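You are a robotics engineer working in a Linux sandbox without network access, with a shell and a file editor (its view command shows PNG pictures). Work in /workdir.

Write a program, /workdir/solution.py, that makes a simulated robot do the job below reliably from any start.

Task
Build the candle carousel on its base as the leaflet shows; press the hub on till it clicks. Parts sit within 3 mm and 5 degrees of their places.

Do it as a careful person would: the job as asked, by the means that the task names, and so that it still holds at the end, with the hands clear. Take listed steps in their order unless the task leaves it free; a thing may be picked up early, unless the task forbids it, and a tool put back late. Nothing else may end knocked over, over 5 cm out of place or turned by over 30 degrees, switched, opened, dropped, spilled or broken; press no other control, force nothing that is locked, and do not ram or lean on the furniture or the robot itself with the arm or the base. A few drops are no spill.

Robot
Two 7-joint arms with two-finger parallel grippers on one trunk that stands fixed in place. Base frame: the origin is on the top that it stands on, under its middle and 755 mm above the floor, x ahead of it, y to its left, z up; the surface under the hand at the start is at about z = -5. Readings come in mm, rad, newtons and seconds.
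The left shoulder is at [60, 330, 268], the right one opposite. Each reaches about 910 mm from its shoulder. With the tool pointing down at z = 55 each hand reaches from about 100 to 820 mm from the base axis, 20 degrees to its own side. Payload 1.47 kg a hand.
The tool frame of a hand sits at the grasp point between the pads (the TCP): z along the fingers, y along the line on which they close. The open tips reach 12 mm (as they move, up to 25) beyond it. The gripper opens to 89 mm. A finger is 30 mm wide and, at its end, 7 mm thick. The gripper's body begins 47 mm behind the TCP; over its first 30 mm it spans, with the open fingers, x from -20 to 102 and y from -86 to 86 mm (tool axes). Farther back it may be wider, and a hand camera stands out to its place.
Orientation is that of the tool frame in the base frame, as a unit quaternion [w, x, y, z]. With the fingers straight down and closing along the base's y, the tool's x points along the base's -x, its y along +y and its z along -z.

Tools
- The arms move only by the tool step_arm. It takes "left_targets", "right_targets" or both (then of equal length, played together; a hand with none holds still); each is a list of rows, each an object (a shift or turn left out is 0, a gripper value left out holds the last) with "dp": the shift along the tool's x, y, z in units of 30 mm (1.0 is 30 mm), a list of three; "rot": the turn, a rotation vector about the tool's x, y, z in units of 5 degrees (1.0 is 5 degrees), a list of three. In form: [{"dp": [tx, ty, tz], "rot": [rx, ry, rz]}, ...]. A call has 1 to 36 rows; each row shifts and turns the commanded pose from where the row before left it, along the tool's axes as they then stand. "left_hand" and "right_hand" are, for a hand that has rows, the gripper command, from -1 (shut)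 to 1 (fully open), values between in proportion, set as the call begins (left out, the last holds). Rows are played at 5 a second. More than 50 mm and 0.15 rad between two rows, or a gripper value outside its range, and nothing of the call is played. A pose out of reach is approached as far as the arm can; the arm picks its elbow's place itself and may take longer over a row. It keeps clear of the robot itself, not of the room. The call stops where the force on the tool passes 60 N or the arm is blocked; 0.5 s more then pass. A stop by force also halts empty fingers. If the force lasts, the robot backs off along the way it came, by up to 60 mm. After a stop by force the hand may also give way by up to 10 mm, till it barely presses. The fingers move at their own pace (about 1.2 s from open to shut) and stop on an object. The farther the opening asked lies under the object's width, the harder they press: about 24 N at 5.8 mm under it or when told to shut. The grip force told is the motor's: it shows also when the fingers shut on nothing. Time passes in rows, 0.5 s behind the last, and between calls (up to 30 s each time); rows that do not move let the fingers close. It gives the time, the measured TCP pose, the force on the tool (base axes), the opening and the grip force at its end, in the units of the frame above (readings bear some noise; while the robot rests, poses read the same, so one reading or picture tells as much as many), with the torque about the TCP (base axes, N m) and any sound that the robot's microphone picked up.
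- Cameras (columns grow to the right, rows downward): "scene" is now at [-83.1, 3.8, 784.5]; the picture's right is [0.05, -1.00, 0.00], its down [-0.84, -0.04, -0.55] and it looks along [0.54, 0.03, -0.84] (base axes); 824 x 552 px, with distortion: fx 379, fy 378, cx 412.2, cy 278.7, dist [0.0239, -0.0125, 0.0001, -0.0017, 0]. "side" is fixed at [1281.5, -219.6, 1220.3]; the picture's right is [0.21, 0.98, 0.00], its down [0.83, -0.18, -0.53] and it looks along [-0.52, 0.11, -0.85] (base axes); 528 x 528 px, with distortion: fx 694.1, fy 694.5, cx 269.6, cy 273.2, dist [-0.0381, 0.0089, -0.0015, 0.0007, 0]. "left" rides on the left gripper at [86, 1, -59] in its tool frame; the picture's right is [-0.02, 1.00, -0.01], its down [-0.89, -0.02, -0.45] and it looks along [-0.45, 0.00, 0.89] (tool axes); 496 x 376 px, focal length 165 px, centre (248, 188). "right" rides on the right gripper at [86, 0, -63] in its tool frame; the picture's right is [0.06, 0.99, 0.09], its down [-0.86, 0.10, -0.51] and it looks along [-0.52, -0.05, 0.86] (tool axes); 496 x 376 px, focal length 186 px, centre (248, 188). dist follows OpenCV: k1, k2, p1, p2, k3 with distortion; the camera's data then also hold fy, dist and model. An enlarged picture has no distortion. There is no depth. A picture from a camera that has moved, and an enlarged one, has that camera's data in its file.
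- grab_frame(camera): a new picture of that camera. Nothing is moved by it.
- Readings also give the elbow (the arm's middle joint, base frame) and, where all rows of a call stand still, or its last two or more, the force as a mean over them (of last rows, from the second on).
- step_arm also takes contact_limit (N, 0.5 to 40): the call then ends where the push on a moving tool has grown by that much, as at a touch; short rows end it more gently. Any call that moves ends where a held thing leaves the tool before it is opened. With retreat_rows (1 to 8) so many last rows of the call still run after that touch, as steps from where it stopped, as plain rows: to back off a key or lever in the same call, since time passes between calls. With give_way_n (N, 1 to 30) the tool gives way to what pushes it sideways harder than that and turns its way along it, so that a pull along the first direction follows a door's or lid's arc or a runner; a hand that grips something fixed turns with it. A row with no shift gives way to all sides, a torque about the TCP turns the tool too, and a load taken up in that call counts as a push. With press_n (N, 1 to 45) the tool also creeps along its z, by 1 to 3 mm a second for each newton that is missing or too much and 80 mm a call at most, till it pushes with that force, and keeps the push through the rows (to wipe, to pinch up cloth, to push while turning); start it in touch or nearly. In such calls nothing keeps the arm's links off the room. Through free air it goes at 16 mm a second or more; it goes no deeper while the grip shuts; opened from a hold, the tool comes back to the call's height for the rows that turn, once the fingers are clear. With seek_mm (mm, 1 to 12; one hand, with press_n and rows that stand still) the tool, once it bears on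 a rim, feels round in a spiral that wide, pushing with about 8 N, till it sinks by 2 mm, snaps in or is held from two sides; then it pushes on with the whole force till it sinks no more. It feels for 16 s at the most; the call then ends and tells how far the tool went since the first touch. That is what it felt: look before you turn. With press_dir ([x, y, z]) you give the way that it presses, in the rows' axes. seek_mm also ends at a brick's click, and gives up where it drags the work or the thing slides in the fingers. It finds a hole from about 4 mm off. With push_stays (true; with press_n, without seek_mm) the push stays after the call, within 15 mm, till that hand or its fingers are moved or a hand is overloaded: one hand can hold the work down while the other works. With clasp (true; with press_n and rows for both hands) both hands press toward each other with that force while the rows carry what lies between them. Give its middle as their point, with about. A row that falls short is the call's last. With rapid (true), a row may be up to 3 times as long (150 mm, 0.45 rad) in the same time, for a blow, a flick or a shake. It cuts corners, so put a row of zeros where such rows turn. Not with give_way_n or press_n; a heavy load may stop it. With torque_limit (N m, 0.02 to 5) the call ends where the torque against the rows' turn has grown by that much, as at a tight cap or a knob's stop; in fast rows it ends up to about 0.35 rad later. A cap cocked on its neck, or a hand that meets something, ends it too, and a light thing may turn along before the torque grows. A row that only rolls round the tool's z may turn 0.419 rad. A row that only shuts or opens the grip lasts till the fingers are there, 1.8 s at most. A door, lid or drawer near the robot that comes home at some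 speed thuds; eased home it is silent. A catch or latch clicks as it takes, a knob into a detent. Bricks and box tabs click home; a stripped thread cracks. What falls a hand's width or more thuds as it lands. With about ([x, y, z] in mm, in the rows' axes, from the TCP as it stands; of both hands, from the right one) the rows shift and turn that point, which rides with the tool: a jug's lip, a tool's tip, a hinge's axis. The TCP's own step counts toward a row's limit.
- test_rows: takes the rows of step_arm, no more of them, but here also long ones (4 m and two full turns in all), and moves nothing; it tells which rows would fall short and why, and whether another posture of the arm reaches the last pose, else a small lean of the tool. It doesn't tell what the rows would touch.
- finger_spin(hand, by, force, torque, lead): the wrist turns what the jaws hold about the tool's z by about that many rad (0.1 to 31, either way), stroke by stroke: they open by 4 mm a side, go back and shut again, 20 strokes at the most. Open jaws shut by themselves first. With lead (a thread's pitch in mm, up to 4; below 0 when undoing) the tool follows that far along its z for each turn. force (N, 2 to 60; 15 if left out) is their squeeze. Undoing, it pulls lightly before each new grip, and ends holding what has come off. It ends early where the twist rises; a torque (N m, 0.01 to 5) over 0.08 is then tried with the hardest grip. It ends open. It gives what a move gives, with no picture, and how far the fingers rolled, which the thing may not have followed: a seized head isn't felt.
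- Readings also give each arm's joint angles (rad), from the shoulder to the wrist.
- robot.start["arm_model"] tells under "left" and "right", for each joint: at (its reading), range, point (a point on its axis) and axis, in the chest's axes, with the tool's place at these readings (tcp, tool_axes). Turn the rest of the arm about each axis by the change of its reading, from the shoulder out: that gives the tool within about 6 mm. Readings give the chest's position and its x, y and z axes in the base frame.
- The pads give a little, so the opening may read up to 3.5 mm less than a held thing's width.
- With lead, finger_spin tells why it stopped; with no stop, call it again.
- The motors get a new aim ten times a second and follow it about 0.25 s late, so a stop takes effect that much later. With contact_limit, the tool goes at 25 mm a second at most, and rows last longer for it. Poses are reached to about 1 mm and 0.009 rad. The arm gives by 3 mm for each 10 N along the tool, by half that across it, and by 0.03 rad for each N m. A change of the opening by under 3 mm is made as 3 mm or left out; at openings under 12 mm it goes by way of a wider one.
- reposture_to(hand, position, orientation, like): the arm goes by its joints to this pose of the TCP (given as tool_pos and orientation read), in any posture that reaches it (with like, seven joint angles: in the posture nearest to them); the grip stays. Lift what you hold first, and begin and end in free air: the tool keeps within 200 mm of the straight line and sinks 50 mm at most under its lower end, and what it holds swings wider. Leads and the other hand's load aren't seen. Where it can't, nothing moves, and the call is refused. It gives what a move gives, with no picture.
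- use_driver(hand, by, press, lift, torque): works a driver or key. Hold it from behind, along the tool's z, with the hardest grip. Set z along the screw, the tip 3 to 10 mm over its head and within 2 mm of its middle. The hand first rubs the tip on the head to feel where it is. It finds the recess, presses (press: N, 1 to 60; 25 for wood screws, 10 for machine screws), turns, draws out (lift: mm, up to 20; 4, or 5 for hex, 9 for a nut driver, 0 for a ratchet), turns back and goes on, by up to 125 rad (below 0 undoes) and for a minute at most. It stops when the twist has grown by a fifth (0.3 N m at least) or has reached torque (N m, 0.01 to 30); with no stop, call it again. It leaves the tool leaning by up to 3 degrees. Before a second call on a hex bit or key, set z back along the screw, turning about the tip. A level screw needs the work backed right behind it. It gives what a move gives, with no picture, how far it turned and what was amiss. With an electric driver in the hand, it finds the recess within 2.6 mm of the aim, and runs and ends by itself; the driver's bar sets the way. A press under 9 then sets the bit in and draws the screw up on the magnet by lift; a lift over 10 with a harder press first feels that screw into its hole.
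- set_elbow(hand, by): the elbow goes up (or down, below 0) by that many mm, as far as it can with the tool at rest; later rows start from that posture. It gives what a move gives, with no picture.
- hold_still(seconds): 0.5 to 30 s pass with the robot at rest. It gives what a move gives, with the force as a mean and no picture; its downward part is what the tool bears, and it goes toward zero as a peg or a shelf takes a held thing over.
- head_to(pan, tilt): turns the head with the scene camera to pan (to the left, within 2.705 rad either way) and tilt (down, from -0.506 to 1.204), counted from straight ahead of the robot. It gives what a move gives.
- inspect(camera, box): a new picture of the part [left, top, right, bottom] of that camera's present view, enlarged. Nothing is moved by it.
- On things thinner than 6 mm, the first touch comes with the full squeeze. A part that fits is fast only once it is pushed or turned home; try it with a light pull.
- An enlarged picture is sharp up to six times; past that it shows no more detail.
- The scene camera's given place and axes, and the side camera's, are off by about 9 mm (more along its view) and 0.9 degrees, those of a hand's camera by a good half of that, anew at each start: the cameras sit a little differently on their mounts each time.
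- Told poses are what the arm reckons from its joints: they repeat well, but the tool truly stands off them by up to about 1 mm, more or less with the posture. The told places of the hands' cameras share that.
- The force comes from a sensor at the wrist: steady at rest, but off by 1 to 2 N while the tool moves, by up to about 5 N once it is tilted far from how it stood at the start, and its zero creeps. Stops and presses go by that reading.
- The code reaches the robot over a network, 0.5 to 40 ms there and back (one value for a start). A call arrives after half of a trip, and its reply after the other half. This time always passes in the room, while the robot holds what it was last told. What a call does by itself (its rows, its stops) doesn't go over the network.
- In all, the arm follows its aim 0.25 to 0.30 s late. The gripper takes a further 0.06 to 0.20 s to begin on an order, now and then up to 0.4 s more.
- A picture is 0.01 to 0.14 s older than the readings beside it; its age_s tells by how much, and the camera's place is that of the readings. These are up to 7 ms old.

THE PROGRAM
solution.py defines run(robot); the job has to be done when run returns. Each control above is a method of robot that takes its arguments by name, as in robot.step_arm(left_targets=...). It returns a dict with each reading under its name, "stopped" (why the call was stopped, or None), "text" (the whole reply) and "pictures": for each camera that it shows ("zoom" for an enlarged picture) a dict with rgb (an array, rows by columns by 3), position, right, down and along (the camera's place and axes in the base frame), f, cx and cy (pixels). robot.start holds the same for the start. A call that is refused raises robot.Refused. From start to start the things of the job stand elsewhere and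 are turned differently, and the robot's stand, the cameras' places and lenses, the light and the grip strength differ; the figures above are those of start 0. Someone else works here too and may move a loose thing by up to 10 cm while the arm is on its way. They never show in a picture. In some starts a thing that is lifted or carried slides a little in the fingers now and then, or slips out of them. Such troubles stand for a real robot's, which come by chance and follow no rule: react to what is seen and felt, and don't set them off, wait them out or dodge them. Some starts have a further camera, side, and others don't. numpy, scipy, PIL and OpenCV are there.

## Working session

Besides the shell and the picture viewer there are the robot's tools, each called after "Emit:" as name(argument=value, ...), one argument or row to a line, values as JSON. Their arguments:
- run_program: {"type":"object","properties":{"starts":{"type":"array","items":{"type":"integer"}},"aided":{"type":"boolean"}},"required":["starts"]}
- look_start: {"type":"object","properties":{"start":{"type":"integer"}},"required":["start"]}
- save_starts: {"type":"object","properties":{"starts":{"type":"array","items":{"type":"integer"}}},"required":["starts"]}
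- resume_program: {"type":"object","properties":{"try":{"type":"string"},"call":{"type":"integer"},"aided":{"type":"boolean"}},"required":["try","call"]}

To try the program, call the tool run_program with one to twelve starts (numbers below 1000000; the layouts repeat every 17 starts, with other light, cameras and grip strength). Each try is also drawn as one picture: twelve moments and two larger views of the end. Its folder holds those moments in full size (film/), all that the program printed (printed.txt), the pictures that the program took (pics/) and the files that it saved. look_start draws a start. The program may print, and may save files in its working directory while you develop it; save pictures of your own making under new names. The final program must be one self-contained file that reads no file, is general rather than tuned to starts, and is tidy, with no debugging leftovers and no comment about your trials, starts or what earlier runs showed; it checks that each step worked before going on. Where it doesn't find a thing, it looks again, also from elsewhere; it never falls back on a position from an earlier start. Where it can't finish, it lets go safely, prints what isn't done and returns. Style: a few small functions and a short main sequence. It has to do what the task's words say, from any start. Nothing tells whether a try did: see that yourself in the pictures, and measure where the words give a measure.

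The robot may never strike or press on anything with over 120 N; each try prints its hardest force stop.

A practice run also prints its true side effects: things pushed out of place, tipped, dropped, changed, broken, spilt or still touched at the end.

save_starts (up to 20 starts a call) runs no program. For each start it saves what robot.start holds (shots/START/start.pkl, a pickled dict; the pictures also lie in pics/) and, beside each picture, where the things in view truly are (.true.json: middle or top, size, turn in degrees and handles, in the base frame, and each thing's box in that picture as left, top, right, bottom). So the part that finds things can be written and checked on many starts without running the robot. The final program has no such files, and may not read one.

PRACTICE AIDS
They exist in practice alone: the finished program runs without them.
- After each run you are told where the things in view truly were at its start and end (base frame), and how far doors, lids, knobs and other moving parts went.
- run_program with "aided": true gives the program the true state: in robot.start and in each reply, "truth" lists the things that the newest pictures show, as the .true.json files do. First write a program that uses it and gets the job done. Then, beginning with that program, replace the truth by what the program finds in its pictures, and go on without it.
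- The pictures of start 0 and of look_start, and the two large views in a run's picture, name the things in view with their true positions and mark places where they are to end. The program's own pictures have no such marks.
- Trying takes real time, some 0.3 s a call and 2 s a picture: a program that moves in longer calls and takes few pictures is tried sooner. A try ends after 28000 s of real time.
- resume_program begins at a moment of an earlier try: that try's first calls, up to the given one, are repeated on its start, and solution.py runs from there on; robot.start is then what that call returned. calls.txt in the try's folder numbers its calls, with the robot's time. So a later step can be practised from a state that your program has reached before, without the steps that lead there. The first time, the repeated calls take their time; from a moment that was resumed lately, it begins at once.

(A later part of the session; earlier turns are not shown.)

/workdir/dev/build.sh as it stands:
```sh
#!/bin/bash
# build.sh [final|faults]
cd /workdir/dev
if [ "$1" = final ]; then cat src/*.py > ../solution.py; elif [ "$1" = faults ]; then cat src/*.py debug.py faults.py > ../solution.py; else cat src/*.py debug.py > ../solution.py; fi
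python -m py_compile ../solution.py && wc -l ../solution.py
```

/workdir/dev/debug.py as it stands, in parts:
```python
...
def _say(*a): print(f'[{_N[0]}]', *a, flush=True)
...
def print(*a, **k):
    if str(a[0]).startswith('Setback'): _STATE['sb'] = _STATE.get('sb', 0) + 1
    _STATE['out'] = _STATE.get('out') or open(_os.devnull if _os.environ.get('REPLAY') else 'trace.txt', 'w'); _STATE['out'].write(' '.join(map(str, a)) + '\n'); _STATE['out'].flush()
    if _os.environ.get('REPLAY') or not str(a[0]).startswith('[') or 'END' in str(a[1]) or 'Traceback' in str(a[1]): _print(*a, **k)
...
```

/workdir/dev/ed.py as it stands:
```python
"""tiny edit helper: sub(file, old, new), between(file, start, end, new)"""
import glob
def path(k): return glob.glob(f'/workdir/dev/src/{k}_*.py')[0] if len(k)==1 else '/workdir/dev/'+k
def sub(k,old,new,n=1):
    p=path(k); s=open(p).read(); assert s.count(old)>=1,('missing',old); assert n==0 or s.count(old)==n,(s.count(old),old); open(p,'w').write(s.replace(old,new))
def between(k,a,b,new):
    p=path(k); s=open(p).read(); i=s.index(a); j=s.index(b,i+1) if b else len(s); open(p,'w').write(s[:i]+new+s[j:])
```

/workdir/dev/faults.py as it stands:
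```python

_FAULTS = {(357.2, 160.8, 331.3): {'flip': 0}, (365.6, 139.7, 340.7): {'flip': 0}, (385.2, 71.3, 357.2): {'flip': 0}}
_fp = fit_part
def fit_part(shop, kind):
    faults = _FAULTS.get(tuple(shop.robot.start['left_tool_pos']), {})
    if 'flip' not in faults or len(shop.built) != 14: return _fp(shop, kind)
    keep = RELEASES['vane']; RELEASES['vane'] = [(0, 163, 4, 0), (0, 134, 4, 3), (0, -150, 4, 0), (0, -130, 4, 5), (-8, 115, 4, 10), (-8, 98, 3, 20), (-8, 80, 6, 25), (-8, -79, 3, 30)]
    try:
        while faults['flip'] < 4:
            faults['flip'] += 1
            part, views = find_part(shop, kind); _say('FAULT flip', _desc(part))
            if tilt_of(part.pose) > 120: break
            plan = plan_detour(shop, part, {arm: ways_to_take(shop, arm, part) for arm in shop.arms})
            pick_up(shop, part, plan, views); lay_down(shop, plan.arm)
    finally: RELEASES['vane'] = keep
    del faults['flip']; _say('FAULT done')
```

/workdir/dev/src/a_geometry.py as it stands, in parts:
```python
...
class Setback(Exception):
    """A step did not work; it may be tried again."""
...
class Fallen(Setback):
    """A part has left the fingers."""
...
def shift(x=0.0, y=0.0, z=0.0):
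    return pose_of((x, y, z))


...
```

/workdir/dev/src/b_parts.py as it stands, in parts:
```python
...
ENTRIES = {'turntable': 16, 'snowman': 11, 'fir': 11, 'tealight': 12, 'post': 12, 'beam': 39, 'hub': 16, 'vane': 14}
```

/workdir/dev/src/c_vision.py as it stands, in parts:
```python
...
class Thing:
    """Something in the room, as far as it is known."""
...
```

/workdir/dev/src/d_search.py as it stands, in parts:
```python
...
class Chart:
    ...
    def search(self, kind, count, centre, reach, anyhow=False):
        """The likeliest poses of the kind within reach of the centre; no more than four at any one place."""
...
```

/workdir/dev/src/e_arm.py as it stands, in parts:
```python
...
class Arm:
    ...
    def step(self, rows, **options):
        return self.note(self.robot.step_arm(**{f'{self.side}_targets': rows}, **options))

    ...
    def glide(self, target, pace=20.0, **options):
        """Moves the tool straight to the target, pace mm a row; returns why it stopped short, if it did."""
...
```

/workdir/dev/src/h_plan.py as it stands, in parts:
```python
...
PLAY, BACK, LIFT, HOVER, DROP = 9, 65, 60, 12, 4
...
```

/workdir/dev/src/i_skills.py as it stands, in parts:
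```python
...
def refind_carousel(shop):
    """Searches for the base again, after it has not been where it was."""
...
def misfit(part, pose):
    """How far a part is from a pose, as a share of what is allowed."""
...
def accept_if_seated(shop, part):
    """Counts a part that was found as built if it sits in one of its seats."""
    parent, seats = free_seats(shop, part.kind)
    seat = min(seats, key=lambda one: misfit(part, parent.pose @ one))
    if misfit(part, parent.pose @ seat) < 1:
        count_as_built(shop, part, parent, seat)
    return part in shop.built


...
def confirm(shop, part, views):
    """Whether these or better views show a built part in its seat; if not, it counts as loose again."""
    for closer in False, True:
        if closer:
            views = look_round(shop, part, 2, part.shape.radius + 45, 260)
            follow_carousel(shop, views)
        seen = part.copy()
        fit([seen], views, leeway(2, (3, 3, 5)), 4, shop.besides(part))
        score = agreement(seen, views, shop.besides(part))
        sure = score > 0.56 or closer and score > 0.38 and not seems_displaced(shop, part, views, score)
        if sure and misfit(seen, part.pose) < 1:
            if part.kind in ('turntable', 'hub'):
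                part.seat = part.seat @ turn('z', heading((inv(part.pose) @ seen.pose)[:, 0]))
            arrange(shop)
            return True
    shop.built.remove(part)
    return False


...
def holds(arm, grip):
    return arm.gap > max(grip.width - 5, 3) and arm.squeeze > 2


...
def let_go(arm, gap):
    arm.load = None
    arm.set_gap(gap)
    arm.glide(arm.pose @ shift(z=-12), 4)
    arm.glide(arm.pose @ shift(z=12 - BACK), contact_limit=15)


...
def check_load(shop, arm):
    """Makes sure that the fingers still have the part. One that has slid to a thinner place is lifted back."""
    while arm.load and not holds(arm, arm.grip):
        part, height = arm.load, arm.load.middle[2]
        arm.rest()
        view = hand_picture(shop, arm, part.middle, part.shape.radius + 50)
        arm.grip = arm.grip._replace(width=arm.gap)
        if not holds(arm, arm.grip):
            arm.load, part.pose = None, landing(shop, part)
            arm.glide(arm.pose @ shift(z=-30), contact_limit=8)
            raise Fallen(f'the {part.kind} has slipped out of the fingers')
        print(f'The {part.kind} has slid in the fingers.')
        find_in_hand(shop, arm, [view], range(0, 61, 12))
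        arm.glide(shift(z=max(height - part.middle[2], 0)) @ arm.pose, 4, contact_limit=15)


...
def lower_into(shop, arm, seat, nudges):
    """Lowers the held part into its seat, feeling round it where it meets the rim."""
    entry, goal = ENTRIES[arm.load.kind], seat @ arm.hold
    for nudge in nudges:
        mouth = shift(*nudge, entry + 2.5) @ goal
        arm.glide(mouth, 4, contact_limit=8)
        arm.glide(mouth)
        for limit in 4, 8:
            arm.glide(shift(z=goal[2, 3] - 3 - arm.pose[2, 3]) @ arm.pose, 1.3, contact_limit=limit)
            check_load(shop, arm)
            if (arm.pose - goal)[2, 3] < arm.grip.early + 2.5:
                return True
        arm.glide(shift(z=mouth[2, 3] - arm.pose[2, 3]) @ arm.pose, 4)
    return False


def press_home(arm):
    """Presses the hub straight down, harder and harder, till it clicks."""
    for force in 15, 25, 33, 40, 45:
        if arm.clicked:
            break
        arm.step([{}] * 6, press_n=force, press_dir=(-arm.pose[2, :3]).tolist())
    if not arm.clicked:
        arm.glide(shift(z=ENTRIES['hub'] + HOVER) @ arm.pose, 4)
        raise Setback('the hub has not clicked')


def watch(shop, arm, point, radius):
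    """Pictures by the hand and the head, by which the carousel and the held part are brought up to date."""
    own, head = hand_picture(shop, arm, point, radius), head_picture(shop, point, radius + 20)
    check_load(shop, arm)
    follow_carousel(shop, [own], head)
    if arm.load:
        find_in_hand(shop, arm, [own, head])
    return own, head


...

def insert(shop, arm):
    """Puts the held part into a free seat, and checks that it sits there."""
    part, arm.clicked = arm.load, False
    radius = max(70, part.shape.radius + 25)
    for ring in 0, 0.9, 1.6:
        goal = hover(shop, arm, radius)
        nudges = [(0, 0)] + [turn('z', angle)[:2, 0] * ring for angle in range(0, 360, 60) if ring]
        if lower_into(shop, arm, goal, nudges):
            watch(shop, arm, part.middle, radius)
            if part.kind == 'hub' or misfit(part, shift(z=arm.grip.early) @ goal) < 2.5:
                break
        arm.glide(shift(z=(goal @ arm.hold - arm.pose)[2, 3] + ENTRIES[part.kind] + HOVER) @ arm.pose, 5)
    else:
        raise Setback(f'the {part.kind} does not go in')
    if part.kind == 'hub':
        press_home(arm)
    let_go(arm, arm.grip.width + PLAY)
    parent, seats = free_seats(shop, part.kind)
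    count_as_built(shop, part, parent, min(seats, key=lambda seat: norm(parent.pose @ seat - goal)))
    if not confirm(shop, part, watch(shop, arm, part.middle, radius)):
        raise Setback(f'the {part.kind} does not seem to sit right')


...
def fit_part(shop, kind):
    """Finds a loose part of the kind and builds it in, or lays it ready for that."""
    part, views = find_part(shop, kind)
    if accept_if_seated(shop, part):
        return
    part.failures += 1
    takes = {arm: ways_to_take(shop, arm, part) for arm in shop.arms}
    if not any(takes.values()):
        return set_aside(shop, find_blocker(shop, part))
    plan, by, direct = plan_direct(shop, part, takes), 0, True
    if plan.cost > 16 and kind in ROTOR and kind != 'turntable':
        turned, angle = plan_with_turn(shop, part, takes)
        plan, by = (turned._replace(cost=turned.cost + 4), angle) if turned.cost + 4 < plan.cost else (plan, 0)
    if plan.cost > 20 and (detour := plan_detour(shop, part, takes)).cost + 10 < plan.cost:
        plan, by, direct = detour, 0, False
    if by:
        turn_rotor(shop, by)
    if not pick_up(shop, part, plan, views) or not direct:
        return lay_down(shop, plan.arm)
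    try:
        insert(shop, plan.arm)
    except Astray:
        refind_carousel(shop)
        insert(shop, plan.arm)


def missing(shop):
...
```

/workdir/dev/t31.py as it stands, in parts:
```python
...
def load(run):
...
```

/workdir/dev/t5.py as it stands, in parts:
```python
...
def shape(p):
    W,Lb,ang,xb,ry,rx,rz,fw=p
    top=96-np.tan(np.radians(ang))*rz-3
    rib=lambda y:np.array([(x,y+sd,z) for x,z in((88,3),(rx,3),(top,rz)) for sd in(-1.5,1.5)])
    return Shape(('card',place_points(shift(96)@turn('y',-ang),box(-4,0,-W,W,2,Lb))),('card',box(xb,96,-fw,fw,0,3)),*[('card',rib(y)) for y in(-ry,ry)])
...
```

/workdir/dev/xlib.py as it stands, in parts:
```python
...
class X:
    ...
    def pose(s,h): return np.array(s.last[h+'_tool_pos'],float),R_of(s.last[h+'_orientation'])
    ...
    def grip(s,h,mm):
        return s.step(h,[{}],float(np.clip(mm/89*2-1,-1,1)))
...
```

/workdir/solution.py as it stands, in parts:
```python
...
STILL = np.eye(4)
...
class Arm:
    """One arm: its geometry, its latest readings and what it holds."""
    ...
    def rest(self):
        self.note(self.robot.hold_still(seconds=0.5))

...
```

```bash
cd /workdir/dev; cat src/h_plan.py; sed -n 1,60p src/a_geometry.py
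```

```text
# ---------------------------------------------------------------- choosing a grip

Grip = collections.namedtuple('Grip', 'pose point width rim early cost')
Plan = collections.namedtuple('Plan', 'cost arm grip tool', defaults=(None, None, None))
PLAY, BACK, LIFT, HOVER, DROP = 9, 65, 60, 12, 4
# The opening to ask for where a full squeeze would crush the part.
GENTLE = {'tealight': 34.2}
# The rim of a seat that the pads never meet, and that of one which a grip is not meant for.
CLEAR, BARRED = -99, 999


def shortfall(hold, width, rim):
    """By how much a part stays above its seat when the fingers have come down to the rim of that."""
    tips = box(-12, 12, -width / 2, width / 2, *[finger_tip(width) - 3.5] * 2)
    return max(0.0, rim + 5 - place_points(hold, tips)[..., 2].min(-1).max())


def grip_at(point, width, rim, pitch=0, depth=5.0, low=0.0, spin=0, roll=0, cost=0.0):
    """The pads meet the part at a point that lies depth behind their tips and low beside their middle."""
    point = np.array(point if np.ndim(point) else (0, 0, point), float)
    pose = (pose_of(point) @ turn('z', spin) @ turn('y', 180) @ turn('x', roll) @ turn('y', pitch)
            @ shift(low * np.sign(pitch), 0, depth - finger_tip(width)))
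    return Grip(pose, point, width, rim, shortfall(pose, width, rim), cost + abs(pitch) / 25)


def both_ways(*pitches):
    return sorted({way * pitch for pitch in pitches for way in (-1, 1)})


def figure_grips(height, width):
    """Grips by the widest part: for seating the figure, and for getting it out from between other things."""
    ways = (0, 0), (15, 3), (30, 5), (45, 3), (55, 2), (65, 3), (72, 4), (92, 0)
    seating = [grip_at(height, width, 11, pitch, 7 if abs(pitch) < 20 else 5, low, cost=0.3 + 0.2 * (pitch > 0))
               for pitch, low in ways for pitch in both_ways(pitch)]
    freeing = [grip_at(height, width, BARRED, pitch, depth, low, cost=abs(low) / 5 + 4 - depth)
               for pitch in both_ways(70, 84, 100) for low in (-11, -8, -4, 4, 10) for depth in (4, -3)]
    return seating + freeing


def vane_grips(spin):
    """Grips by the stem, square or askew, and by the peg."""
    seating = [grip_at((20 - abs(pitch) / 15, 0, 6), 12, CLEAR, pitch, depth, spin=spin, roll=roll,
                       cost=spin / 150 + (4 - depth) / 2 + abs(roll) / 5)
               for pitch in both_ways(0, 15, 30) for roll in both_ways(0, 9, 18)
               for depth in (4, 2, 0) if depth or pitch]
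    turning = [grip_at((21, 0, 6), 14, BARRED, pitch, depth, spin=spin, roll=roll, cost=abs(wrap(roll, 90)) / 8)
               for roll in both_ways(*range(30, 181, 15)) for pitch, depth in ((0, 4), (0, 2), (20, 1), (-20, 1))]
    by_peg = [grip_at((0, 0, -10), 11, BARRED, pitch, 5, min(7.5, abs(pitch) / 6), spin + 90, 180, cost=2)
              for pitch in both_ways(0, 15, 30, 55, 70, 82, 94)]
    return seating + turning + by_peg


GRIPS = {
    'turntable': [grip_at(81 if abs(pitch) < 60 else 72, 18, 12, pitch, 8, spin=spin)
                  for pitch in both_ways(0, 15, 30, 62, 75) for spin in range(0, 360, 30)]
    + [grip_at(height, 18, 12, pitch, 3.5, spin=spin, cost=2)
       for height, pitch in ((72, 66), (55, 82)) for pitch in both_ways(pitch) for spin in range(0, 360, 30)],
    'snowman': figure_grips(21.5, 27) + [grip_at(42, 21, 11, pitch, 6) for pitch in both_ways(0, 15, 30)]
    + [grip_at(47, 21, 11, pitch, 5) for pitch in both_ways(45, 58, 70, 82)]
    + [grip_at(58, 14, BARRED, pitch, 4, 10, cost=4) for pitch in both_ways(60, 92)],
    'fir': figure_grips(23.5, 28) + [grip_at(39.5, 24, 11, pitch, 6, cost=1) for pitch in both_ways(0, 15, 30)],
    'tealight': [grip_at(17.5, 38, 12, pitch, 6 - abs(pitch) / 20, abs(pitch) / 8)
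                 for pitch in both_ways(0, 15, 30, 45)]
    + [grip_at(11 + 6 * np.cos(np.radians(pitch)), 38, BARRED, pitch, 4, 10 * np.cos(np.radians(pitch)))
       for pitch in both_ways(65, 90, 120, 135)],
    'post': [grip_at(100, 16, 12, pitch, 10 if abs(pitch) < 50 else 4)
             for pitch in both_ways(0, 15, 30, 45, 58, 70, 82)]
    + [grip_at(62, 16, BARRED, pitch, 4) for pitch in both_ways(90)],
    'beam': [grip_at((x, 0, 6), 24, CLEAR, pitch, 3.5 - abs(pitch) / 5, cost=abs(x) / 40)
             for x in (-40, 0, 40) for pitch in both_ways(0, 12, 25)]
    + [grip_at((x, 6, 6), 12, BARRED, 0, 4, roll=90) for x in (-30, 30)]
    + [grip_at((72 * np.sign(pitch), 0, 6), width, BARRED, pitch, 3, abs(pitch) / 7, roll=roll, cost=3)
       for pitch in both_ways(25, 45, 62, 78) for width, roll in ((24, 0), (12, 90))],
    'hub': [grip_at(27, 17, CLEAR, pitch, 9 - abs(pitch) / 5, spin=spin, cost=abs(pitch) / 25)
            for pitch in both_ways(0, 12, 25) for spin in (0, 20, 40)]
    + [grip_at(33, 17, CLEAR, 0, 3.5, spin=spin, cost=3) for spin in (0, 20, 40)]
    + [grip_at(8, 74, BARRED, pitch, 8, spin=spin)
       for pitch in both_ways(45, 70, 90, 110) for spin in range(0, 60, 12)],
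    'vane': vane_grips(0) + vane_grips(180),
}
# How each kind may be let go over the mat, as (pitch, roll, height, cost); a leaning one tips over by itself.
RELEASES = {
    'turntable': [(0, 0, 0, 0), (30, 0, 0, 6)], 'snowman': [(0, 0, 0, 0), (96, 0, 0, 6)],
    'fir': [(0, 0, 0, 0), (97, 0, 0, 6)], 'post': [(0, 0, 0, 2), (90, 0, 0, 5)],
    'tealight': [(0, 0, 0, 0), (22, 0, 2, 3), (42, 0, 2, 6), (90, 0, 0, 20)],
    'beam': [(0, 0, 0, 0), (0, 45, 3, 4)], 'hub': [(0, 0, 0, 0), (32, 0, 0, 4), (55, 0, 0, 7), (90, 0, 0, 25)],
    'vane': [(11, -30, 0, 0), (4, 0, 0, 3), (3, -50, 3, 3), (0, 20, 14, 8), (-10, -90, 4, 20), (-10, -106, 0, 21),
             (-10, -106, 6, 24), (-10, -115, 8, 30)],
}


def symmetries(kind):
    """The turns that leave a part as it is."""
    turns = [turn('z', angle) for angle in range(0, 360, PERIODS.get(kind, 360) or 15)]
    if kind in ('post', 'beam'):
        middle = pose_of(SHAPES[kind].middle)
        turns += [middle @ turn('x', 180) @ inv(middle) @ way for way in turns]
    return np.array(turns)


def handling(shop, arm, tools, gap, rise, things):
    """The cost of each tool pose, entered along its axis and left upwards or the reverse.

    Also gives the joint angles at the two ends of that way.
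    """
    back, above = tools @ shift(z=-BACK), shift(z=rise) @ tools
    cost = np.where(tools[:, 2, 2] < -0.1, 1 + tools[:, 2, 2], np.inf)
    for stop in tools, tools @ shift(z=-15), tools @ shift(z=-35), back, shift(z=rise / 2) @ tools, above:
        rows = np.flatnonzero(np.isfinite(cost))
        cost[rows] += crowding(shop.gaps(*arm.hand_at(stop[rows], gap), things), 0.3, 3) / 2
    rows, ends = np.flatnonzero(np.isfinite(cost)), np.zeros((2, len(tools), 7))
    joints, strains = postures(shop, arm, tools[rows])
    cost[rows] += strains
    for end, stop in zip(ends, (back, above)):
        end[rows], reached = arm.solve(stop[rows], joints)
        cost[rows] += strain(shop, arm, end[rows], reached) / 2
    return cost, *ends


def grip_costs(shop, arm, part, poses, grips, rise, raised=0.0):
    """For each pose of the part and each grip: the least cost of having the hand there, and the hand's pose."""
    tools = np.array(poses)[:, None, None] @ symmetries(part.kind) @ np.array([grip.pose for grip in grips])[:, None]
    tools[..., 2, 3] += np.reshape(raised, (-1, 1))
    cost, widths = np.zeros(tools.shape[:3]), np.array([grip.width for grip in grips])
    for width in set(widths):
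        some = tools[:, widths == width]
        cost[:, widths == width] = handling(shop, arm, some.reshape(-1, 4, 4), width + PLAY, rise,
                                            shop.besides(part))[0].reshape(some.shape[:3])
    return cost.min(2), np.take_along_axis(tools, cost.argmin(2)[..., None, None, None], 2)[:, :, 0]


def ways_to_take(shop, arm, part):
    """A plan for each grip with which the arm can take the part as it lies."""
    grips = GRIPS[part.kind]
    costs, tools = grip_costs(shop, arm, part, [part.pose], grips, LIFT)
    return [Plan(cost + grip.cost + arm.parked + shop.whim(part), arm, grip, tool)
            for cost, grip, tool in zip(costs[0], grips, tools[0]) if np.isfinite(cost)]


def seating_costs(shop, arm, part, grips):
    """For each grip, the least cost of putting the part into a free seat."""
    parent, seats = free_seats(shop, part.kind)
    early, rise = np.array([grip.early for grip in grips]), ENTRIES[part.kind] + HOVER
    return grip_costs(shop, arm, part, [parent.pose @ seat for seat in seats], grips, rise, early)[0].min(0) + early / 4


def cheapest(plans):
    return min((plan for plan in plans if np.isfinite(plan.cost)), key=lambda plan: plan.cost, default=Plan(np.inf))


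def easiest_take(shop, part):
    return cheapest(plan for arm in shop.arms for plan in ways_to_take(shop, arm, part))


def plan_direct(shop, part, takes):
    """The best of the ways to take the part for going straight to a seat."""
    takes = {arm: [plan for plan in plans if plan.grip.early < ENTRIES[part.kind] - 3] for arm, plans in takes.items()}
    return cheapest(plan._replace(cost=plan.cost + cost) for arm, plans in takes.items() if plans
                    for plan, cost in zip(plans, seating_costs(shop, arm, part, [plan.grip for plan in plans])))


def plan_with_turn(shop, part, takes):
    """The same with the rotor turned first, and by how much."""
    angle, plans = rotor_angle(shop), {}
    for by in 40, -40, 80, -80, 120, -120, 160, -160:
        set_rotor(shop, angle + by)
        plans[by] = plan_direct(shop, part, takes)
    set_rotor(shop, angle)
    by = min(plans, key=lambda key: plans[key].cost + abs(key) / 100)
    return plans[by], by


def free_spots(shop, part, count):
    """Places on the mat with room for the part, well apart, each with its cost."""
    mat = shop.the('mat')
    length, width, _ = mat.shape.corners.max(0) - max(40, 0.8 * part.shape.radius)
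    local = np.array([(x, y, 0) for x in np.arange(-length, length, 20) for y in np.linspace(-width, width, 9)])
    points = place_points(mat.pose, local)
    column, size = points[:, None] + [(0, 0, 10), (0, 0, 40), (0, 0, 100)], part.shape.radius + 20
    room = shop.gaps(column, np.full(3, size), shop.besides(part, mat) + shop.uneven)[:, 1:].min(1)
    costs = (norm(points - shop.the('base').middle, axis=1) / 25 + abs(local[:, 1]) / 10 + np.maximum(10 - room, 0)) / 8
    spots = []
    for row in costs.argsort():
        apart = all(norm(points[row] - other) > 100 for other, _ in spots)
        if len(spots) < count and room[row] > -0.6 * size and apart:
            spots.append((points[row], costs[row]))
    return spots


def lying_places(shop, part, releases):
    """Poses in which the part could be left on the mat, with what each costs."""
    places, costs = [], []
    for (point, spot_cost), (pitch, roll, height, cost) in itertools.product(free_spots(shop, part, 3), releases):
        for yaw in range(0, 360 if pitch or roll else PERIODS.get(part.kind, 360) or 1, 40):
            places.append(shift(z=height) @ pose_of(point) @ turn('z', yaw) @ resting(part.kind, pitch, roll))
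            costs.append(spot_cost + cost + shop.whim(part))
    if not places:
        raise Setback(f'there is no room to put the {part.kind} down')
    skins = place_points(np.array(places), part.shape.skin)
    gaps = shop.gaps(skins, np.zeros(skins.shape[1]), shop.besides(part, shop.the('mat')) + shop.uneven)
    return places, costs + crowding(gaps[:, 1:], 4, 8)


def find_blocker(shop, part):
    """The loose part whose going would best let the fingers at this one."""
    everything, costs = shop.things, {}
    for other in shop.besides(part, *shop.built):
        if other.kind in PARTS and norm(other.middle - part.middle) < part.shape.radius + other.shape.radius + 60:
            shop.things = shop.besides(other)
            costs[other] = 4 * other.failures + easiest_take(shop, part).cost
            shop.things = everything
    if not np.isfinite(min(costs.values(), default=np.inf)):
        raise Setback(f'no grip suits the {part.kind} as it lies')
    return min(costs, key=costs.get)


def plan_detour(shop, part, takes):
    """The best of the ways to take the part for laying it down elsewhere or otherwise."""
    places, costs = lying_places(shop, part, RELEASES[part.kind])
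    best = Plan(np.inf)
    for plan in sorted(sum(takes.values(), []), key=lambda plan: plan.cost)[:120]:
        if plan.cost + min(*costs, 60) < best.cost:
            layings = grip_costs(shop, plan.arm, part, places, [plan.grip], LIFT, DROP)[0][:, 0] + costs
            best = cheapest([best, plan._replace(cost=plan.cost + min(layings.min(), 60))])
    return best
"""Builds the candle carousel on its base, in the order of the leaflet.

Each part is a set of convex pieces. The same pieces are matched to the edges in the pictures and
serve to keep the hands clear. Lengths are in mm and poses are 4 x 4 matrices in the base frame.
"""
import collections
import functools
import itertools

import cv2
import numpy as np
from numpy.linalg import inv, norm
from scipy.spatial import ConvexHull
from scipy.spatial.transform import Rotation


class Setback(Exception):
    """A step did not work; it may be tried again."""


class Astray(Setback):
    """The carousel has been moved."""


class Fallen(Setback):
    """A part has left the fingers."""


class Hopeless(Exception):
    """A step cannot be done."""


# ---------------------------------------------------------------- poses

STILL = np.eye(4)


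def pose_of(position, rotation=STILL[:3, :3]):
    pose = np.eye(4)
    pose[:3, :3], pose[:3, 3] = rotation, position
    return pose


def shift(x=0.0, y=0.0, z=0.0):
    return pose_of((x, y, z))


def turn(axis, degrees):
    i, j = {'x': (1, 2), 'y': (2, 0), 'z': (0, 1)}[axis]
    pose, angle = np.eye(4), np.radians(degrees)
    pose[i, i] = pose[j, j] = np.cos(angle)
    pose[j, i], pose[i, j] = np.sin(angle), -np.sin(angle)
    return pose


def twist(step):
    """The pose for a shift and a rotation vector."""
    return pose_of(step[:3], Rotation.from_rotvec(step[3:]).as_matrix())
```

```bash
cd /workdir/runs; python - <<'EOF'
import glob,re
rows=[]
for f in sorted(glob.glob('0[34]*/trace.txt')):
    L=open(f).read().split('\n')
    for i,l in enumerate(L):
        if 'heard: snap' in l:
            seg=[x for x in L[max(0,i-6):i+3]]
            j=max([k for k in range(max(0,i-8),i+2) if k<len(L) and ' down ' in L[k]] or [0])
            ih=[x for x in L[j:j+5] if 'in hand' in x]
            n=int(re.match(r'\[(\d+)\]',l).group(1)); m=int(re.match(r'\[(\d+)\]',L[j]).group(1))
            rows.append((f[:12], n-m, re.sub(r'\s+',' ',L[j])[6:50], re.sub(r'\s+',' ',ih[0])[14:95] if ih else None))
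import collections
print(collections.Counter(r[1] for r in rows))
def big(r):
    if not r[3]: return 99
    m=re.search(r'moved \[(.*?)\] rot \[(.*?)\]',r[3]+']')
    return max(abs(float(x)) for x in (m.group(1)+' '+m.group(2)).split())
for r in sorted(rows,key=big)[-8:]: print(r)
EOF
grep -n "class Thing" -A28 ../dev/src/b_parts.py ../dev/src/a_geometry.py | cut -c1-170
```

```text
Counter({4: 44, 5: 33, 6: 17, 7: 6, 0: 2})
('046_start358', 5, 'down 4 free [-0.47 0.29 0.29] F [-0.1 0.1 2.', 's0.85 [0.72, 0.81] contact moved [ 0.6 0.12 -0.05] rot [ 0.1 -0. -0. ] lean 13 q ')
('037_start309', 4, 'down 4 free [ 0.56 0.18 -0.45] F [-0.1 0.2 2', 's0.71 [0.66, 0.8] contact moved [-0.16 -0.32 -0.63] rot [ 0. -0.1 0.2] lean 13 q ')
('046_start359', 7, 'down 4 stop [-0.17 -1.55 1.6 ] F [-0.2 -0.4 ', 's0.78 [0.73, 0.76] contact moved [ 0.04 -0.02 0.06] rot [-0. -0.6 -0.7] lean 1 q ')
('039_start311', 5, 'down 4 free [ 0.94 -0.12 0.62] F [-0.5 0.3 2', 's0.62 [0.42, 0.79] contact moved [ 0.52 0.2 -0.14] rot [-0.1 0.8 0.3] lean 2 q [ ')
('043_start66/', 6, 'down 4 stop [-0.69 0.5 0.46] F [ 0.1 -0.3 0.', 's0.67 [0.61, 0.77] contact moved [0.15 0.03 0.26] rot [ 0.9 -0.7 -0.2] lean 12 q ')
('043_start202', 5, 'down 4 stop [0.02 0.76 0.65] F [ 0. -0.1 1.4', 's0.75 [0.62, 0.89] contact moved [-0.34 0.04 0.2 ] rot [ 1. -0.3 1. ] lean 13 q [')
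('042_start336', 6, 'down 4 stop [-0.26 -0.25 -0.39] F [ 0.6 -0.1', 's0.69 [0.63, 0.72] contact moved [ 0.34 0.01 -0.31] rot [ 0.4 -1.1 -1.1] lean 14 ')
('038_start210', 7, 'down 4 stop [ 0.5 -0.38 1.67] F [-0.9 0.5 0.', 's0.73 [0.69, 0.85] contact moved [ 0.48 -0.07 0.14] rot [ 0.1 -1.3 0. ] lean 2 q ')
```

```bash
cd /workdir/dev; grep -n "class Thing" -A24 src/*.py | cut -c1-150; grep -n "clicked" src/*.py debug.py
```

```text
src/c_vision.py:5:class Thing:
src/c_vision.py-6-    """Something in the room, as far as it is known."""
src/c_vision.py-7-
src/c_vision.py-8-    def __init__(self, kind, pose, shape=None):
src/c_vision.py-9-        self.kind, self.pose, self.shape = kind, pose, shape or SHAPES[kind]
src/c_vision.py-10-        self.score, self.failures, self.parent, self.seat = 0.0, 0, None, None
src/c_vision.py-11-
src/c_vision.py-12-    def copy(self, pose=None):
src/c_vision.py-13-        return Thing(self.kind, self.pose if pose is None else pose, self.shape)
src/c_vision.py-14-
src/c_vision.py-15-    def holes(self):
src/c_vision.py-16-        return Thing(self.kind, self.pose, self.shape.holes)
src/c_vision.py-17-
src/c_vision.py-18-    @property
src/c_vision.py-19-    def middle(self):
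src/c_vision.py-20-        return place_points(self.pose, self.shape.middle)
src/c_vision.py-21-
src/c_vision.py-22-    def local(self, points):
src/c_vision.py-23-        return (points - self.pose[:3, 3]) @ self.pose[:3, :3]
src/c_vision.py-24-
src/c_vision.py-25-    def hides(self, eye, points):
src/c_vision.py-26-        rays = points - eye
src/c_vision.py-27-        share = np.clip((rays @ (self.middle - eye)) / (rays ** 2).sum(1), 0, 1)
src/c_vision.py-28-        hidden = norm(eye + share[:, None] * rays - self.middle, axis=1) < self.shape.radius
src/c_vision.py-29-        if hidden.any():
src/e_arm.py:65:        self.load, self.grip, self.hold, self.clicked, self.bumps = None, None, None, False, 0
src/e_arm.py:146:        self.clicked |= any(sound in reply.get('text', '').partition('heard')[2] for sound in ('snap', 'click'))
src/i_skills.py:319:        if arm.clicked:
src/i_skills.py:322:    if not arm.clicked:
src/i_skills.py:324:        raise Setback('the hub has not clicked')
src/i_skills.py:353:    part, arm.clicked = arm.load, False
```

```bash
cd /workdir/dev; python - <<'EOF'
from ed import *
sub('c', "self.score, self.failures, self.parent, self.seat = 0.0, 0, None, None", "self.score, self.failures, self.parent, self.seat, self.clicked = 0.0, 0, None, None, False")
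sub('e', "self.load, self.grip, self.hold, self.clicked, self.bumps = None, None, None, False, 0", "self.load, self.grip, self.hold, self.bumps = None, None, None, 0")
sub('e', """        self.clicked |= any(sound in reply.get('text', '').partition('heard')[2] for sound in ('snap', 'click'))
        if self.load:
            self.load.pose = self.pose @ inv(self.hold)
        if 'blocked' in (reply.get('stopped') or ''):
""", """        heard = reply.get('text', '').partition('heard')[2]
        if self.load:
            self.load.pose = self.pose @ inv(self.hold)
            self.load.clicked |= self.load.kind == 'hub' and ('snap' in heard or 'click' in heard)
        # The jolt of the click can pass for a blocked arm.
        if 'blocked' in (reply.get('stopped') or '') and not (self.load and self.load.clicked):
""")
sub('i', '''    """Counts a part that was found as built if it sits in one of its seats."""
''', '''    """Counts a part that was found as built if it sits in one of its seats. The hub would still have to click."""
''')
sub('i', "    if misfit(part, parent.pose @ seat) < 1:\n        count_as_built", "    if part.kind != 'hub' and misfit(part, parent.pose @ seat) < 1:\n        count_as_built")
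sub('i', '''show a built part in its seat; if not, it counts as loose again."""''', '''show a built part in its seat. If not, it is loose again, unless it has clicked."""''')
sub('i', """    shop.built.remove(part)
    return False
""", """    if not part.clicked:
        shop.built.remove(part)
    return part.clicked
""")
sub('i', "    while arm.load and not holds(arm, arm.grip):", "    while arm.load and not arm.load.clicked and not holds(arm, arm.grip):")
sub('i', "            if (arm.pose - goal)[2, 3] < arm.grip.early + 2.5:", "            if arm.load.clicked or (arm.pose - goal)[2, 3] < arm.grip.early + 2.5:")
between('i', "def press_home(arm):", "def watch(", '''def press_home(arm):
    """Presses the hub straight down, harder and harder, till it clicks."""
    for force in 15, 25, 33, 40, 45:
        if not arm.load.clicked:
            arm.step([{}] * 8, press_n=force, press_dir=(-arm.pose[2, :3]).tolist())
    if not arm.load.clicked:
        arm.glide(shift(z=ENTRIES['hub'] + HOVER) @ arm.pose, 4)
        raise Setback('the hub has not clicked')


''')
sub('i', """    part, arm.clicked = arm.load, False
    radius = max(70, part.shape.radius + 25)
""", """    part, radius = arm.load, max(70, arm.load.shape.radius + 25)
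""")
sub('i', """        if lower_into(shop, arm, goal, nudges):
            watch(shop, arm, part.middle, radius)
            if part.kind == 'hub' or misfit(part, shift(z=arm.grip.early) @ goal) < 2.5:
                break
""", """        if lower_into(shop, arm, goal, nudges) and (part.clicked or looks_seated(shop, arm, goal, radius)):
            break
""")
sub('i', '''def insert(shop, arm):''', '''def looks_seated(shop, arm, goal, radius):
    """Whether the held part has gone down with the hand, instead of giving way in the fingers."""
    watch(shop, arm, arm.load.middle, radius)
    return misfit(arm.load, shift(z=arm.grip.early) @ goal) < 2.5


def insert(shop, arm):''')
sub('i', """    except Astray:
        refind_carousel(shop)
        insert(shop, plan.arm)
""", """    except Astray:
        refind_carousel(shop)
        if plan.arm.load:
            insert(shop, plan.arm)
""")
EOF
awk 'length>120' src/*.py; grep -n "def press_home" -A22 src/i_skills.py; ./build.sh
```

```text
317:def press_home(arm):
318-    """Presses the hub straight down, harder and harder, till it clicks."""
319-    for force in 15, 25, 33, 40, 45:
320-        if not arm.load.clicked:
321-            arm.step([{}] * 8, press_n=force, press_dir=(-arm.pose[2, :3]).tolist())
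322-    if not arm.load.clicked:
323-        arm.glide(shift(z=ENTRIES['hub'] + HOVER) @ arm.pose, 4)
324-        raise Setback('the hub has not clicked')
325-
326-
327-def watch(shop, arm, point, radius):
328-    """Pictures by the hand and the head, by which the carousel and the held part are brought up to date."""
329-    own, head = hand_picture(shop, arm, point, radius), head_picture(shop, point, radius + 20)
330-    check_load(shop, arm)
331-    follow_carousel(shop, [own], head)
332-    if arm.load:
333-        find_in_hand(shop, arm, [own, head])
334-    return own, head
335-
336-
337-def hover(shop, arm, radius):
338-    """Brings the held part over a free seat, once more if it has shifted much; returns its pose in that seat."""
339-    part = arm.load
2249 ../solution.py
```

```bash
cd /workdir/dev; cp faults.py faults_flip.py; cat > faults.py <<'EOF'

_ph = press_home
_ONCE = []
def press_home(arm):
    if not _ONCE:
        _ONCE.append(1); _say('FAULT hub let go unclicked', arm.load.clicked)
        if not arm.load.clicked:
            let_go(arm, 26)
            raise Fallen('the hub has slipped (injected)')
    _ph(arm)
EOF
./build.sh faults
```

```text
2259 ../solution.py
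```

Emit:
run_program(
  starts=[375,379,380,381],
)

```text
start 375: the program ran to its end; ended at 1153 s after 825 calls; force stops 0; side effects: none; picture: runs/051_start375/film.png
truly, at the start (base frame, mm): carousel base middle [513.0, -173.0, 36.0], turned 81.0 degrees; carousel turntable middle [522.0, 174.0, 80.0], turned -180.0 degrees; carousel fir middle [542.0, -24.0, 48.0], turned 101.0 degrees; carousel snowman middle [502.0, 51.0, 43.0], turned -129.0 degrees; tealight middle [602.0, -1.0, 22.0], turned 107.0 degrees; carousel post middle [451.0, 10.0, 77.0], turned -43.0 degrees; tealight middle [618.0, 109.0, 22.0], turned -147.0 degrees; carousel post middle [461.0, 79.0, 77.0], turned 82.0 degrees; carousel beam middle [668.0, 40.0, 25.0], turned -101.0 degrees; carousel vane middle [595.0, -383.0, 29.0], turned -98.0 degrees; carousel vane middle [506.0, -370.0, 29.0], turned -98.0 degrees; carousel vane middle [417.0, -356.0, 29.0], turned -98.0 degrees; carousel vane middle [574.0, -526.0, 29.0], turned -98.0 degrees; carousel vane middle [485.0, -513.0, 29.0], turned -98.0 degrees; carousel vane middle [396.0, -500.0, 29.0], turned -98.0 degrees; vane hub middle [702.0, 238.0, 37.0], turned 161.0 degrees
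truly, at the end (base frame, mm): carousel base middle [514.0, -173.0, 36.0], turned 81.0 degrees; carousel turntable middle [514.0, -172.0, 112.0], turned 81.0 degrees; carousel fir middle [509.0, -206.0, 81.0], turned 34.0 degrees; carousel snowman middle [519.0, -139.0, 76.0], turned -24.0 degrees; tealight middle [587.0, -184.0, 40.0], turned 103.0 degrees; carousel post middle [525.0, -103.0, 92.0], turned 148.0 degrees; tealight middle [441.0, -161.0, 40.0], turned 21.0 degrees; carousel post middle [503.0, -242.0, 92.0], turned -60.0 degrees; carousel beam middle [515.0, -172.0, 148.0], turned -99.0 degrees; carousel vane middle [503.0, -243.0, 181.0], turned -99.0 degrees; carousel vane middle [526.0, -101.0, 181.0], turned 81.0 degrees; carousel vane middle [570.0, -218.0, 181.0], turned -39.0 degrees; carousel vane middle [581.0, -147.0, 181.0], turned 21.0 degrees; carousel vane middle [459.0, -126.0, 181.0], turned 141.0 degrees; carousel vane middle [447.0, -198.0, 181.0], turned -159.0 degrees; vane hub middle [514.0, -172.0, 189.0], turned -159.0 degrees
Setback: the turntable is no longer where it was.
Setback: the hub has slipped (injected).
The carousel is built.
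[825] END setbacks 2 real 1636s cpu 202s sim 1152.7

start 379: the program ran to its end; ended at 1135 s after 801 calls; force stops 0; side effects: none; picture: runs/051_start379/film.png
truly, at the start (base frame, mm): carousel base middle [516.0, -74.0, 32.0], turned -92.0 degrees; carousel turntable middle [501.0, 325.0, 76.0], turned 129.0 degrees; carousel fir middle [643.0, -148.0, 44.0], turned -161.0 degrees; carousel snowman middle [664.0, -53.0, 39.0], turned 133.0 degrees; tealight middle [579.0, 141.0, 18.0], turned 160.0 degrees; carousel post middle [423.0, 68.0, 70.0], turned -126.0 degrees; tealight middle [616.0, 264.0, 18.0], turned 81.0 degrees; carousel post middle [438.0, 161.0, 73.0], turned -83.0 degrees; carousel beam middle [662.0, 136.0, 18.0], turned 59.0 degrees; carousel vane middle [630.0, -279.0, 25.0], turned -91.0 degrees; carousel vane middle [540.0, -277.0, 25.0], turned -91.0 degrees; carousel vane middle [450.0, -276.0, 25.0], turned -91.0 degrees; carousel vane middle [627.0, -424.0, 25.0], turned -91.0 degrees; carousel vane middle [537.0, -422.0, 25.0], turned -91.0 degrees; carousel vane middle [447.0, -421.0, 25.0], turned -91.0 degrees; vane hub middle [677.0, 333.0, 33.0], turned -73.0 degrees
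truly, at the end (base frame, mm): carousel base middle [516.0, -74.0, 32.0], turned -92.0 degrees; carousel turntable middle [516.0, -74.0, 108.0], turned -90.0 degrees; carousel fir middle [516.0, -40.0, 77.0], turned -177.0 degrees; carousel snowman middle [516.0, -108.0, 72.0], turned -79.0 degrees; tealight middle [442.0, -72.0, 36.0], turned 18.0 degrees; carousel post middle [518.0, -5.0, 88.0], turned 33.0 degrees; tealight middle [590.0, -77.0, 36.0], turned -133.0 degrees; carousel post middle [514.0, -145.0, 88.0], turned -110.0 degrees; carousel beam middle [516.0, -74.0, 144.0], turned -92.0 degrees; carousel vane middle [578.0, -111.0, 177.0], turned -31.0 degrees; carousel vane middle [515.0, -146.0, 177.0], turned -91.0 degrees; carousel vane middle [517.0, -2.0, 177.0], turned 89.0 degrees; carousel vane middle [579.0, -39.0, 177.0], turned 29.0 degrees; carousel vane middle [454.0, -37.0, 177.0], turned 149.0 degrees; carousel vane middle [453.0, -110.0, 177.0], turned -151.0 degrees; vane hub middle [516.0, -74.0, 185.0], turned -151.0 degrees
Setback: the hub has slipped (injected).
The carousel is built.
[801] END setbacks 1 real 1592s cpu 199s sim 1134.6

start 380: the program ran to its end; ended at 1369 s after 960 calls; force stops 0; side effects: none; picture: runs/051_start380/film.png
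truly, at the start (base frame, mm): carousel base middle [530.0, -134.0, 32.0], turned -106.0 degrees; carousel turntable middle [524.0, 272.0, 76.0], turned 127.0 degrees; carousel fir middle [490.0, 49.0, 44.0], turned -62.0 degrees; carousel snowman middle [583.0, 113.0, 39.0], turned -175.0 degrees; tealight middle [586.0, 59.0, 18.0], turned -167.0 degrees; carousel post middle [449.0, 61.0, 73.0], turned 86.0 degrees; tealight middle [607.0, 153.0, 18.0], turned -140.0 degrees; carousel post middle [454.0, 131.0, 73.0], turned -36.0 degrees; carousel beam middle [662.0, 94.0, 21.0], turned -102.0 degrees; carousel vane middle [707.0, -171.0, 7.0], turned -120.0 degrees; carousel vane middle [530.0, -313.0, 25.0], turned -94.0 degrees; carousel vane middle [245.0, -313.0, 4.0], turned -40.0 degrees; carousel vane middle [630.0, -375.0, 13.0], turned -179.0 degrees; carousel vane middle [519.0, -458.0, 25.0], turned -94.0 degrees; carousel vane middle [429.0, -451.0, 25.0], turned -94.0 degrees; vane hub middle [670.0, 258.0, 33.0], turned 52.0 degrees
truly, at the end (base frame, mm): carousel base middle [531.0, -134.0, 32.0], turned -106.0 degrees; carousel turntable middle [530.0, -134.0, 108.0], turned 72.0 degrees; carousel fir middle [520.0, -167.0, 77.0], turned -156.0 degrees; carousel snowman middle [540.0, -102.0, 72.0], turned -2.0 degrees; tealight middle [459.0, -114.0, 36.0], turned 53.0 degrees; carousel post middle [550.0, -67.0, 88.0], turned 98.0 degrees; tealight middle [601.0, -155.0, 36.0], turned -49.0 degrees; carousel post middle [512.0, -202.0, 88.0], turned 74.0 degrees; carousel beam middle [530.0, -134.0, 144.0], turned -106.0 degrees; carousel vane middle [600.0, -116.0, 178.0], turned 14.0 degrees; carousel vane middle [480.0, -83.0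, 178.0], turned 134.0 degrees; carousel vane middle [461.0, -152.0, 178.0], turned -166.0 degrees; carousel vane middle [550.0, -65.0, 178.0], turned 74.0 degrees; carousel vane middle [581.0, -186.0, 178.0], turned -46.0 degrees; carousel vane middle [511.0, -204.0, 178.0], turned -106.0 degrees; vane hub middle [530.0, -134.0, 185.0], turned 74.0 degrees
Setback: the hub has slipped (injected).
Setback: stopped (left hand): the held thing left the tool; the commanded pose is now the measured one.
Setback: the vane has slipped out of the fingers.
The carousel is built.
[960] END setbacks 3 real 1832s cpu 253s sim 1368.9

start 381: the program ran to its end; ended at 1226 s after 866 calls; force stops 0; side effects: none; picture: runs/051_start381/film.png
truly, at the start (base frame, mm): carousel base middle [537.0, -116.0, 32.0], turned 87.0 degrees; carousel turntable middle [450.0, 278.0, 76.0], turned 103.0 degrees; carousel fir middle [466.0, 3.0, 20.0], turned 176.0 degrees; carousel snowman middle [467.0, 144.0, 44.0], turned 108.0 degrees; tealight middle [549.0, 129.0, 18.0], turned -68.0 degrees; carousel post middle [395.0, 76.0, 73.0], turned 88.0 degrees; tealight middle [545.0, 207.0, 18.0], turned -171.0 degrees; carousel post middle [398.0, 146.0, 73.0], turned 0.0 degrees; carousel beam middle [623.0, 145.0, 21.0], turned -99.0 degrees; carousel vane middle [582.0, -298.0, 25.0], turned -92.0 degrees; carousel vane middle [492.0, -294.0, 25.0], turned -92.0 degrees; carousel vane middle [402.0, -291.0, 25.0], turned -92.0 degrees; carousel vane middle [577.0, -443.0, 25.0], turned -92.0 degrees; carousel vane middle [487.0, -439.0, 25.0], turned -92.0 degrees; carousel vane middle [397.0, -436.0, 25.0], turned -92.0 degrees; vane hub middle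 [637.0, 312.0, 33.0], turned 144.0 degrees
truly, at the end (base frame, mm): carousel base middle [538.0, -116.0, 32.0], turned 86.0 degrees; carousel turntable middle [538.0, -116.0, 108.0], turned -92.0 degrees; carousel fir middle [539.0, -82.0, 77.0], turned 177.0 degrees; carousel snowman middle [537.0, -149.0, 72.0], turned -15.0 degrees; tealight middle [611.0, -121.0, 36.0], turned -46.0 degrees; carousel post middle [542.0, -46.0, 88.0], turned -50.0 degrees; tealight middle [464.0, -111.0, 36.0], turned -28.0 degrees; carousel post middle [533.0, -186.0, 88.0], turned 119.0 degrees; carousel beam middle [538.0, -116.0, 144.0], turned -94.0 degrees; carousel vane middle [598.0, -156.0, 178.0], turned -33.0 degrees; carousel vane middle [478.0, -76.0, 178.0], turned 147.0 degrees; carousel vane middle [534.0, -188.0, 178.0], turned -93.0 degrees; carousel vane middle [542.0, -44.0, 178.0], turned 87.0 degrees; carousel vane middle [474.0, -148.0, 178.0], turned -153.0 degrees; carousel vane middle [603.0, -84.0, 178.0], turned 27.0 degrees; vane hub middle [538.0, -116.0, 185.0], turned 147.0 degrees
Setback: the hub has slipped (injected).
The carousel is built.
[866] END setbacks 1 real 1711s cpu 241s sim 1226.4
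```

```bash
cd /workdir/runs; for d in 051_*; do echo $d; grep -h 'FAULT\|heard\|blocked' $d/trace.txt | cut -c1-220; done
```

```text
051_start375
[486] FAULT hub let go unclicked False
[536]    ! step_arm heard: snap
051_start379
[446] FAULT hub let go unclicked False
[496]    ! step_arm heard: snap
051_start380
[460] FAULT hub let go unclicked False
[508]    ! step_arm heard: snap
[803]    ! reposture_to heard: thud | stopped (left hand): the held thing left the tool; the commanded pose is now the measured one
051_start381
[465] FAULT hub let go unclicked False
[510]    ! step_arm heard: snap
```

```bash
cd /workdir/dev; python - <<'EOF'
import pickle, glob
src=''.join(open(f).read() for f in sorted(glob.glob('src/*.py')))
src+='''
def run(robot):
    arm = Arm.__new__(Arm)
    arm.robot, arm.side, arm.bumps, arm.hold = robot, 'left', 0, STILL
    arm.camera = collections.namedtuple('C', 'bias')(np.zeros(3))
    arm.load = Thing('hub', STILL)
    arm.rest()
    note = arm.note
    def spy(reply):
        print(reply['left_force'], reply['stopped'], '|', reply['text'].partition('heard')[2][:8]); return note(reply)
    arm.note = spy
    press_home(arm)
    print('clicked', arm.load.clicked, 'bumps', arm.bumps)
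    let_go(arm, 26)
'''
open('../solution.py','w').write(src)
EOF
```

```text
(no output)
```

Emit:
resume_program(
  try="048_start375",
  call=471,
)

```text
start 375: the program ran to its end; ended at 672 s after 8 calls; force stops 0; side effects: none; picture: runs/052_start375/film.png
truly, at the start (base frame, mm): carousel base middle [513.0, -173.0, 36.0], turned 81.0 degrees; carousel turntable middle [522.0, 174.0, 80.0], turned -180.0 degrees; carousel fir middle [542.0, -24.0, 48.0], turned 101.0 degrees; carousel snowman middle [502.0, 51.0, 43.0], turned -129.0 degrees; tealight middle [602.0, -1.0, 22.0], turned 107.0 degrees; carousel post middle [451.0, 10.0, 77.0], turned -43.0 degrees; tealight middle [618.0, 109.0, 22.0], turned -147.0 degrees; carousel post middle [461.0, 79.0, 77.0], turned 82.0 degrees; carousel beam middle [668.0, 40.0, 25.0], turned -101.0 degrees; carousel vane middle [595.0, -383.0, 29.0], turned -98.0 degrees; carousel vane middle [506.0, -370.0, 29.0], turned -98.0 degrees; carousel vane middle [417.0, -356.0, 29.0], turned -98.0 degrees; carousel vane middle [574.0, -526.0, 29.0], turned -98.0 degrees; carousel vane middle [485.0, -513.0, 29.0], turned -98.0 degrees; carousel vane middle [396.0, -500.0, 29.0], turned -98.0 degrees; vane hub middle [702.0, 238.0, 37.0], turned 161.0 degrees
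truly, at the end (base frame, mm): carousel base middle [514.0, -174.0, 36.0], turned 81.0 degrees; carousel turntable middle [514.0, -174.0, 112.0], turned 81.0 degrees; carousel fir middle [509.0, -207.0, 81.0], turned 24.0 degrees; carousel snowman middle [519.0, -140.0, 76.0], turned -20.0 degrees; tealight middle [587.0, -185.0, 40.0], turned 101.0 degrees; carousel post middle [525.0, -105.0, 92.0], turned 167.0 degrees; tealight middle [441.0, -163.0, 40.0], turned -4.0 degrees; carousel post middle [503.0, -243.0, 92.0], turned -64.0 degrees; carousel beam middle [514.0, -174.0, 148.0], turned -99.0 degrees; carousel vane middle [595.0, -383.0, 29.0], turned -98.0 degrees; carousel vane middle [506.0, -370.0, 29.0], turned -98.0 degrees; carousel vane middle [417.0, -356.0, 29.0], turned -98.0 degrees; carousel vane middle [574.0, -526.0, 29.0], turned -98.0 degrees; carousel vane middle [485.0, -513.0, 29.0], turned -98.0 degrees; carousel vane middle [396.0, -500.0, 29.0], turned -98.0 degrees; vane hub middle [514.0, -174.0, 189.0], turned -158.0 degrees
[-1.7, 1.5, 14.2] None | 
[-2.0, 2.1, 24.2] None | 
[-4.0, 4.5, 33.1] None | 
[-2.1, 1.6, 1.7] stopped in row 8 (left hand): the arm was blocked; the commanded pose is now the measured one | : snap
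s
clicked True bumps 0
[-0.4, 0.0, -0.7] None | 
[-0.4, 0.0, 0.0] None | 
[-0.1, -0.2, -0.2] None |
```

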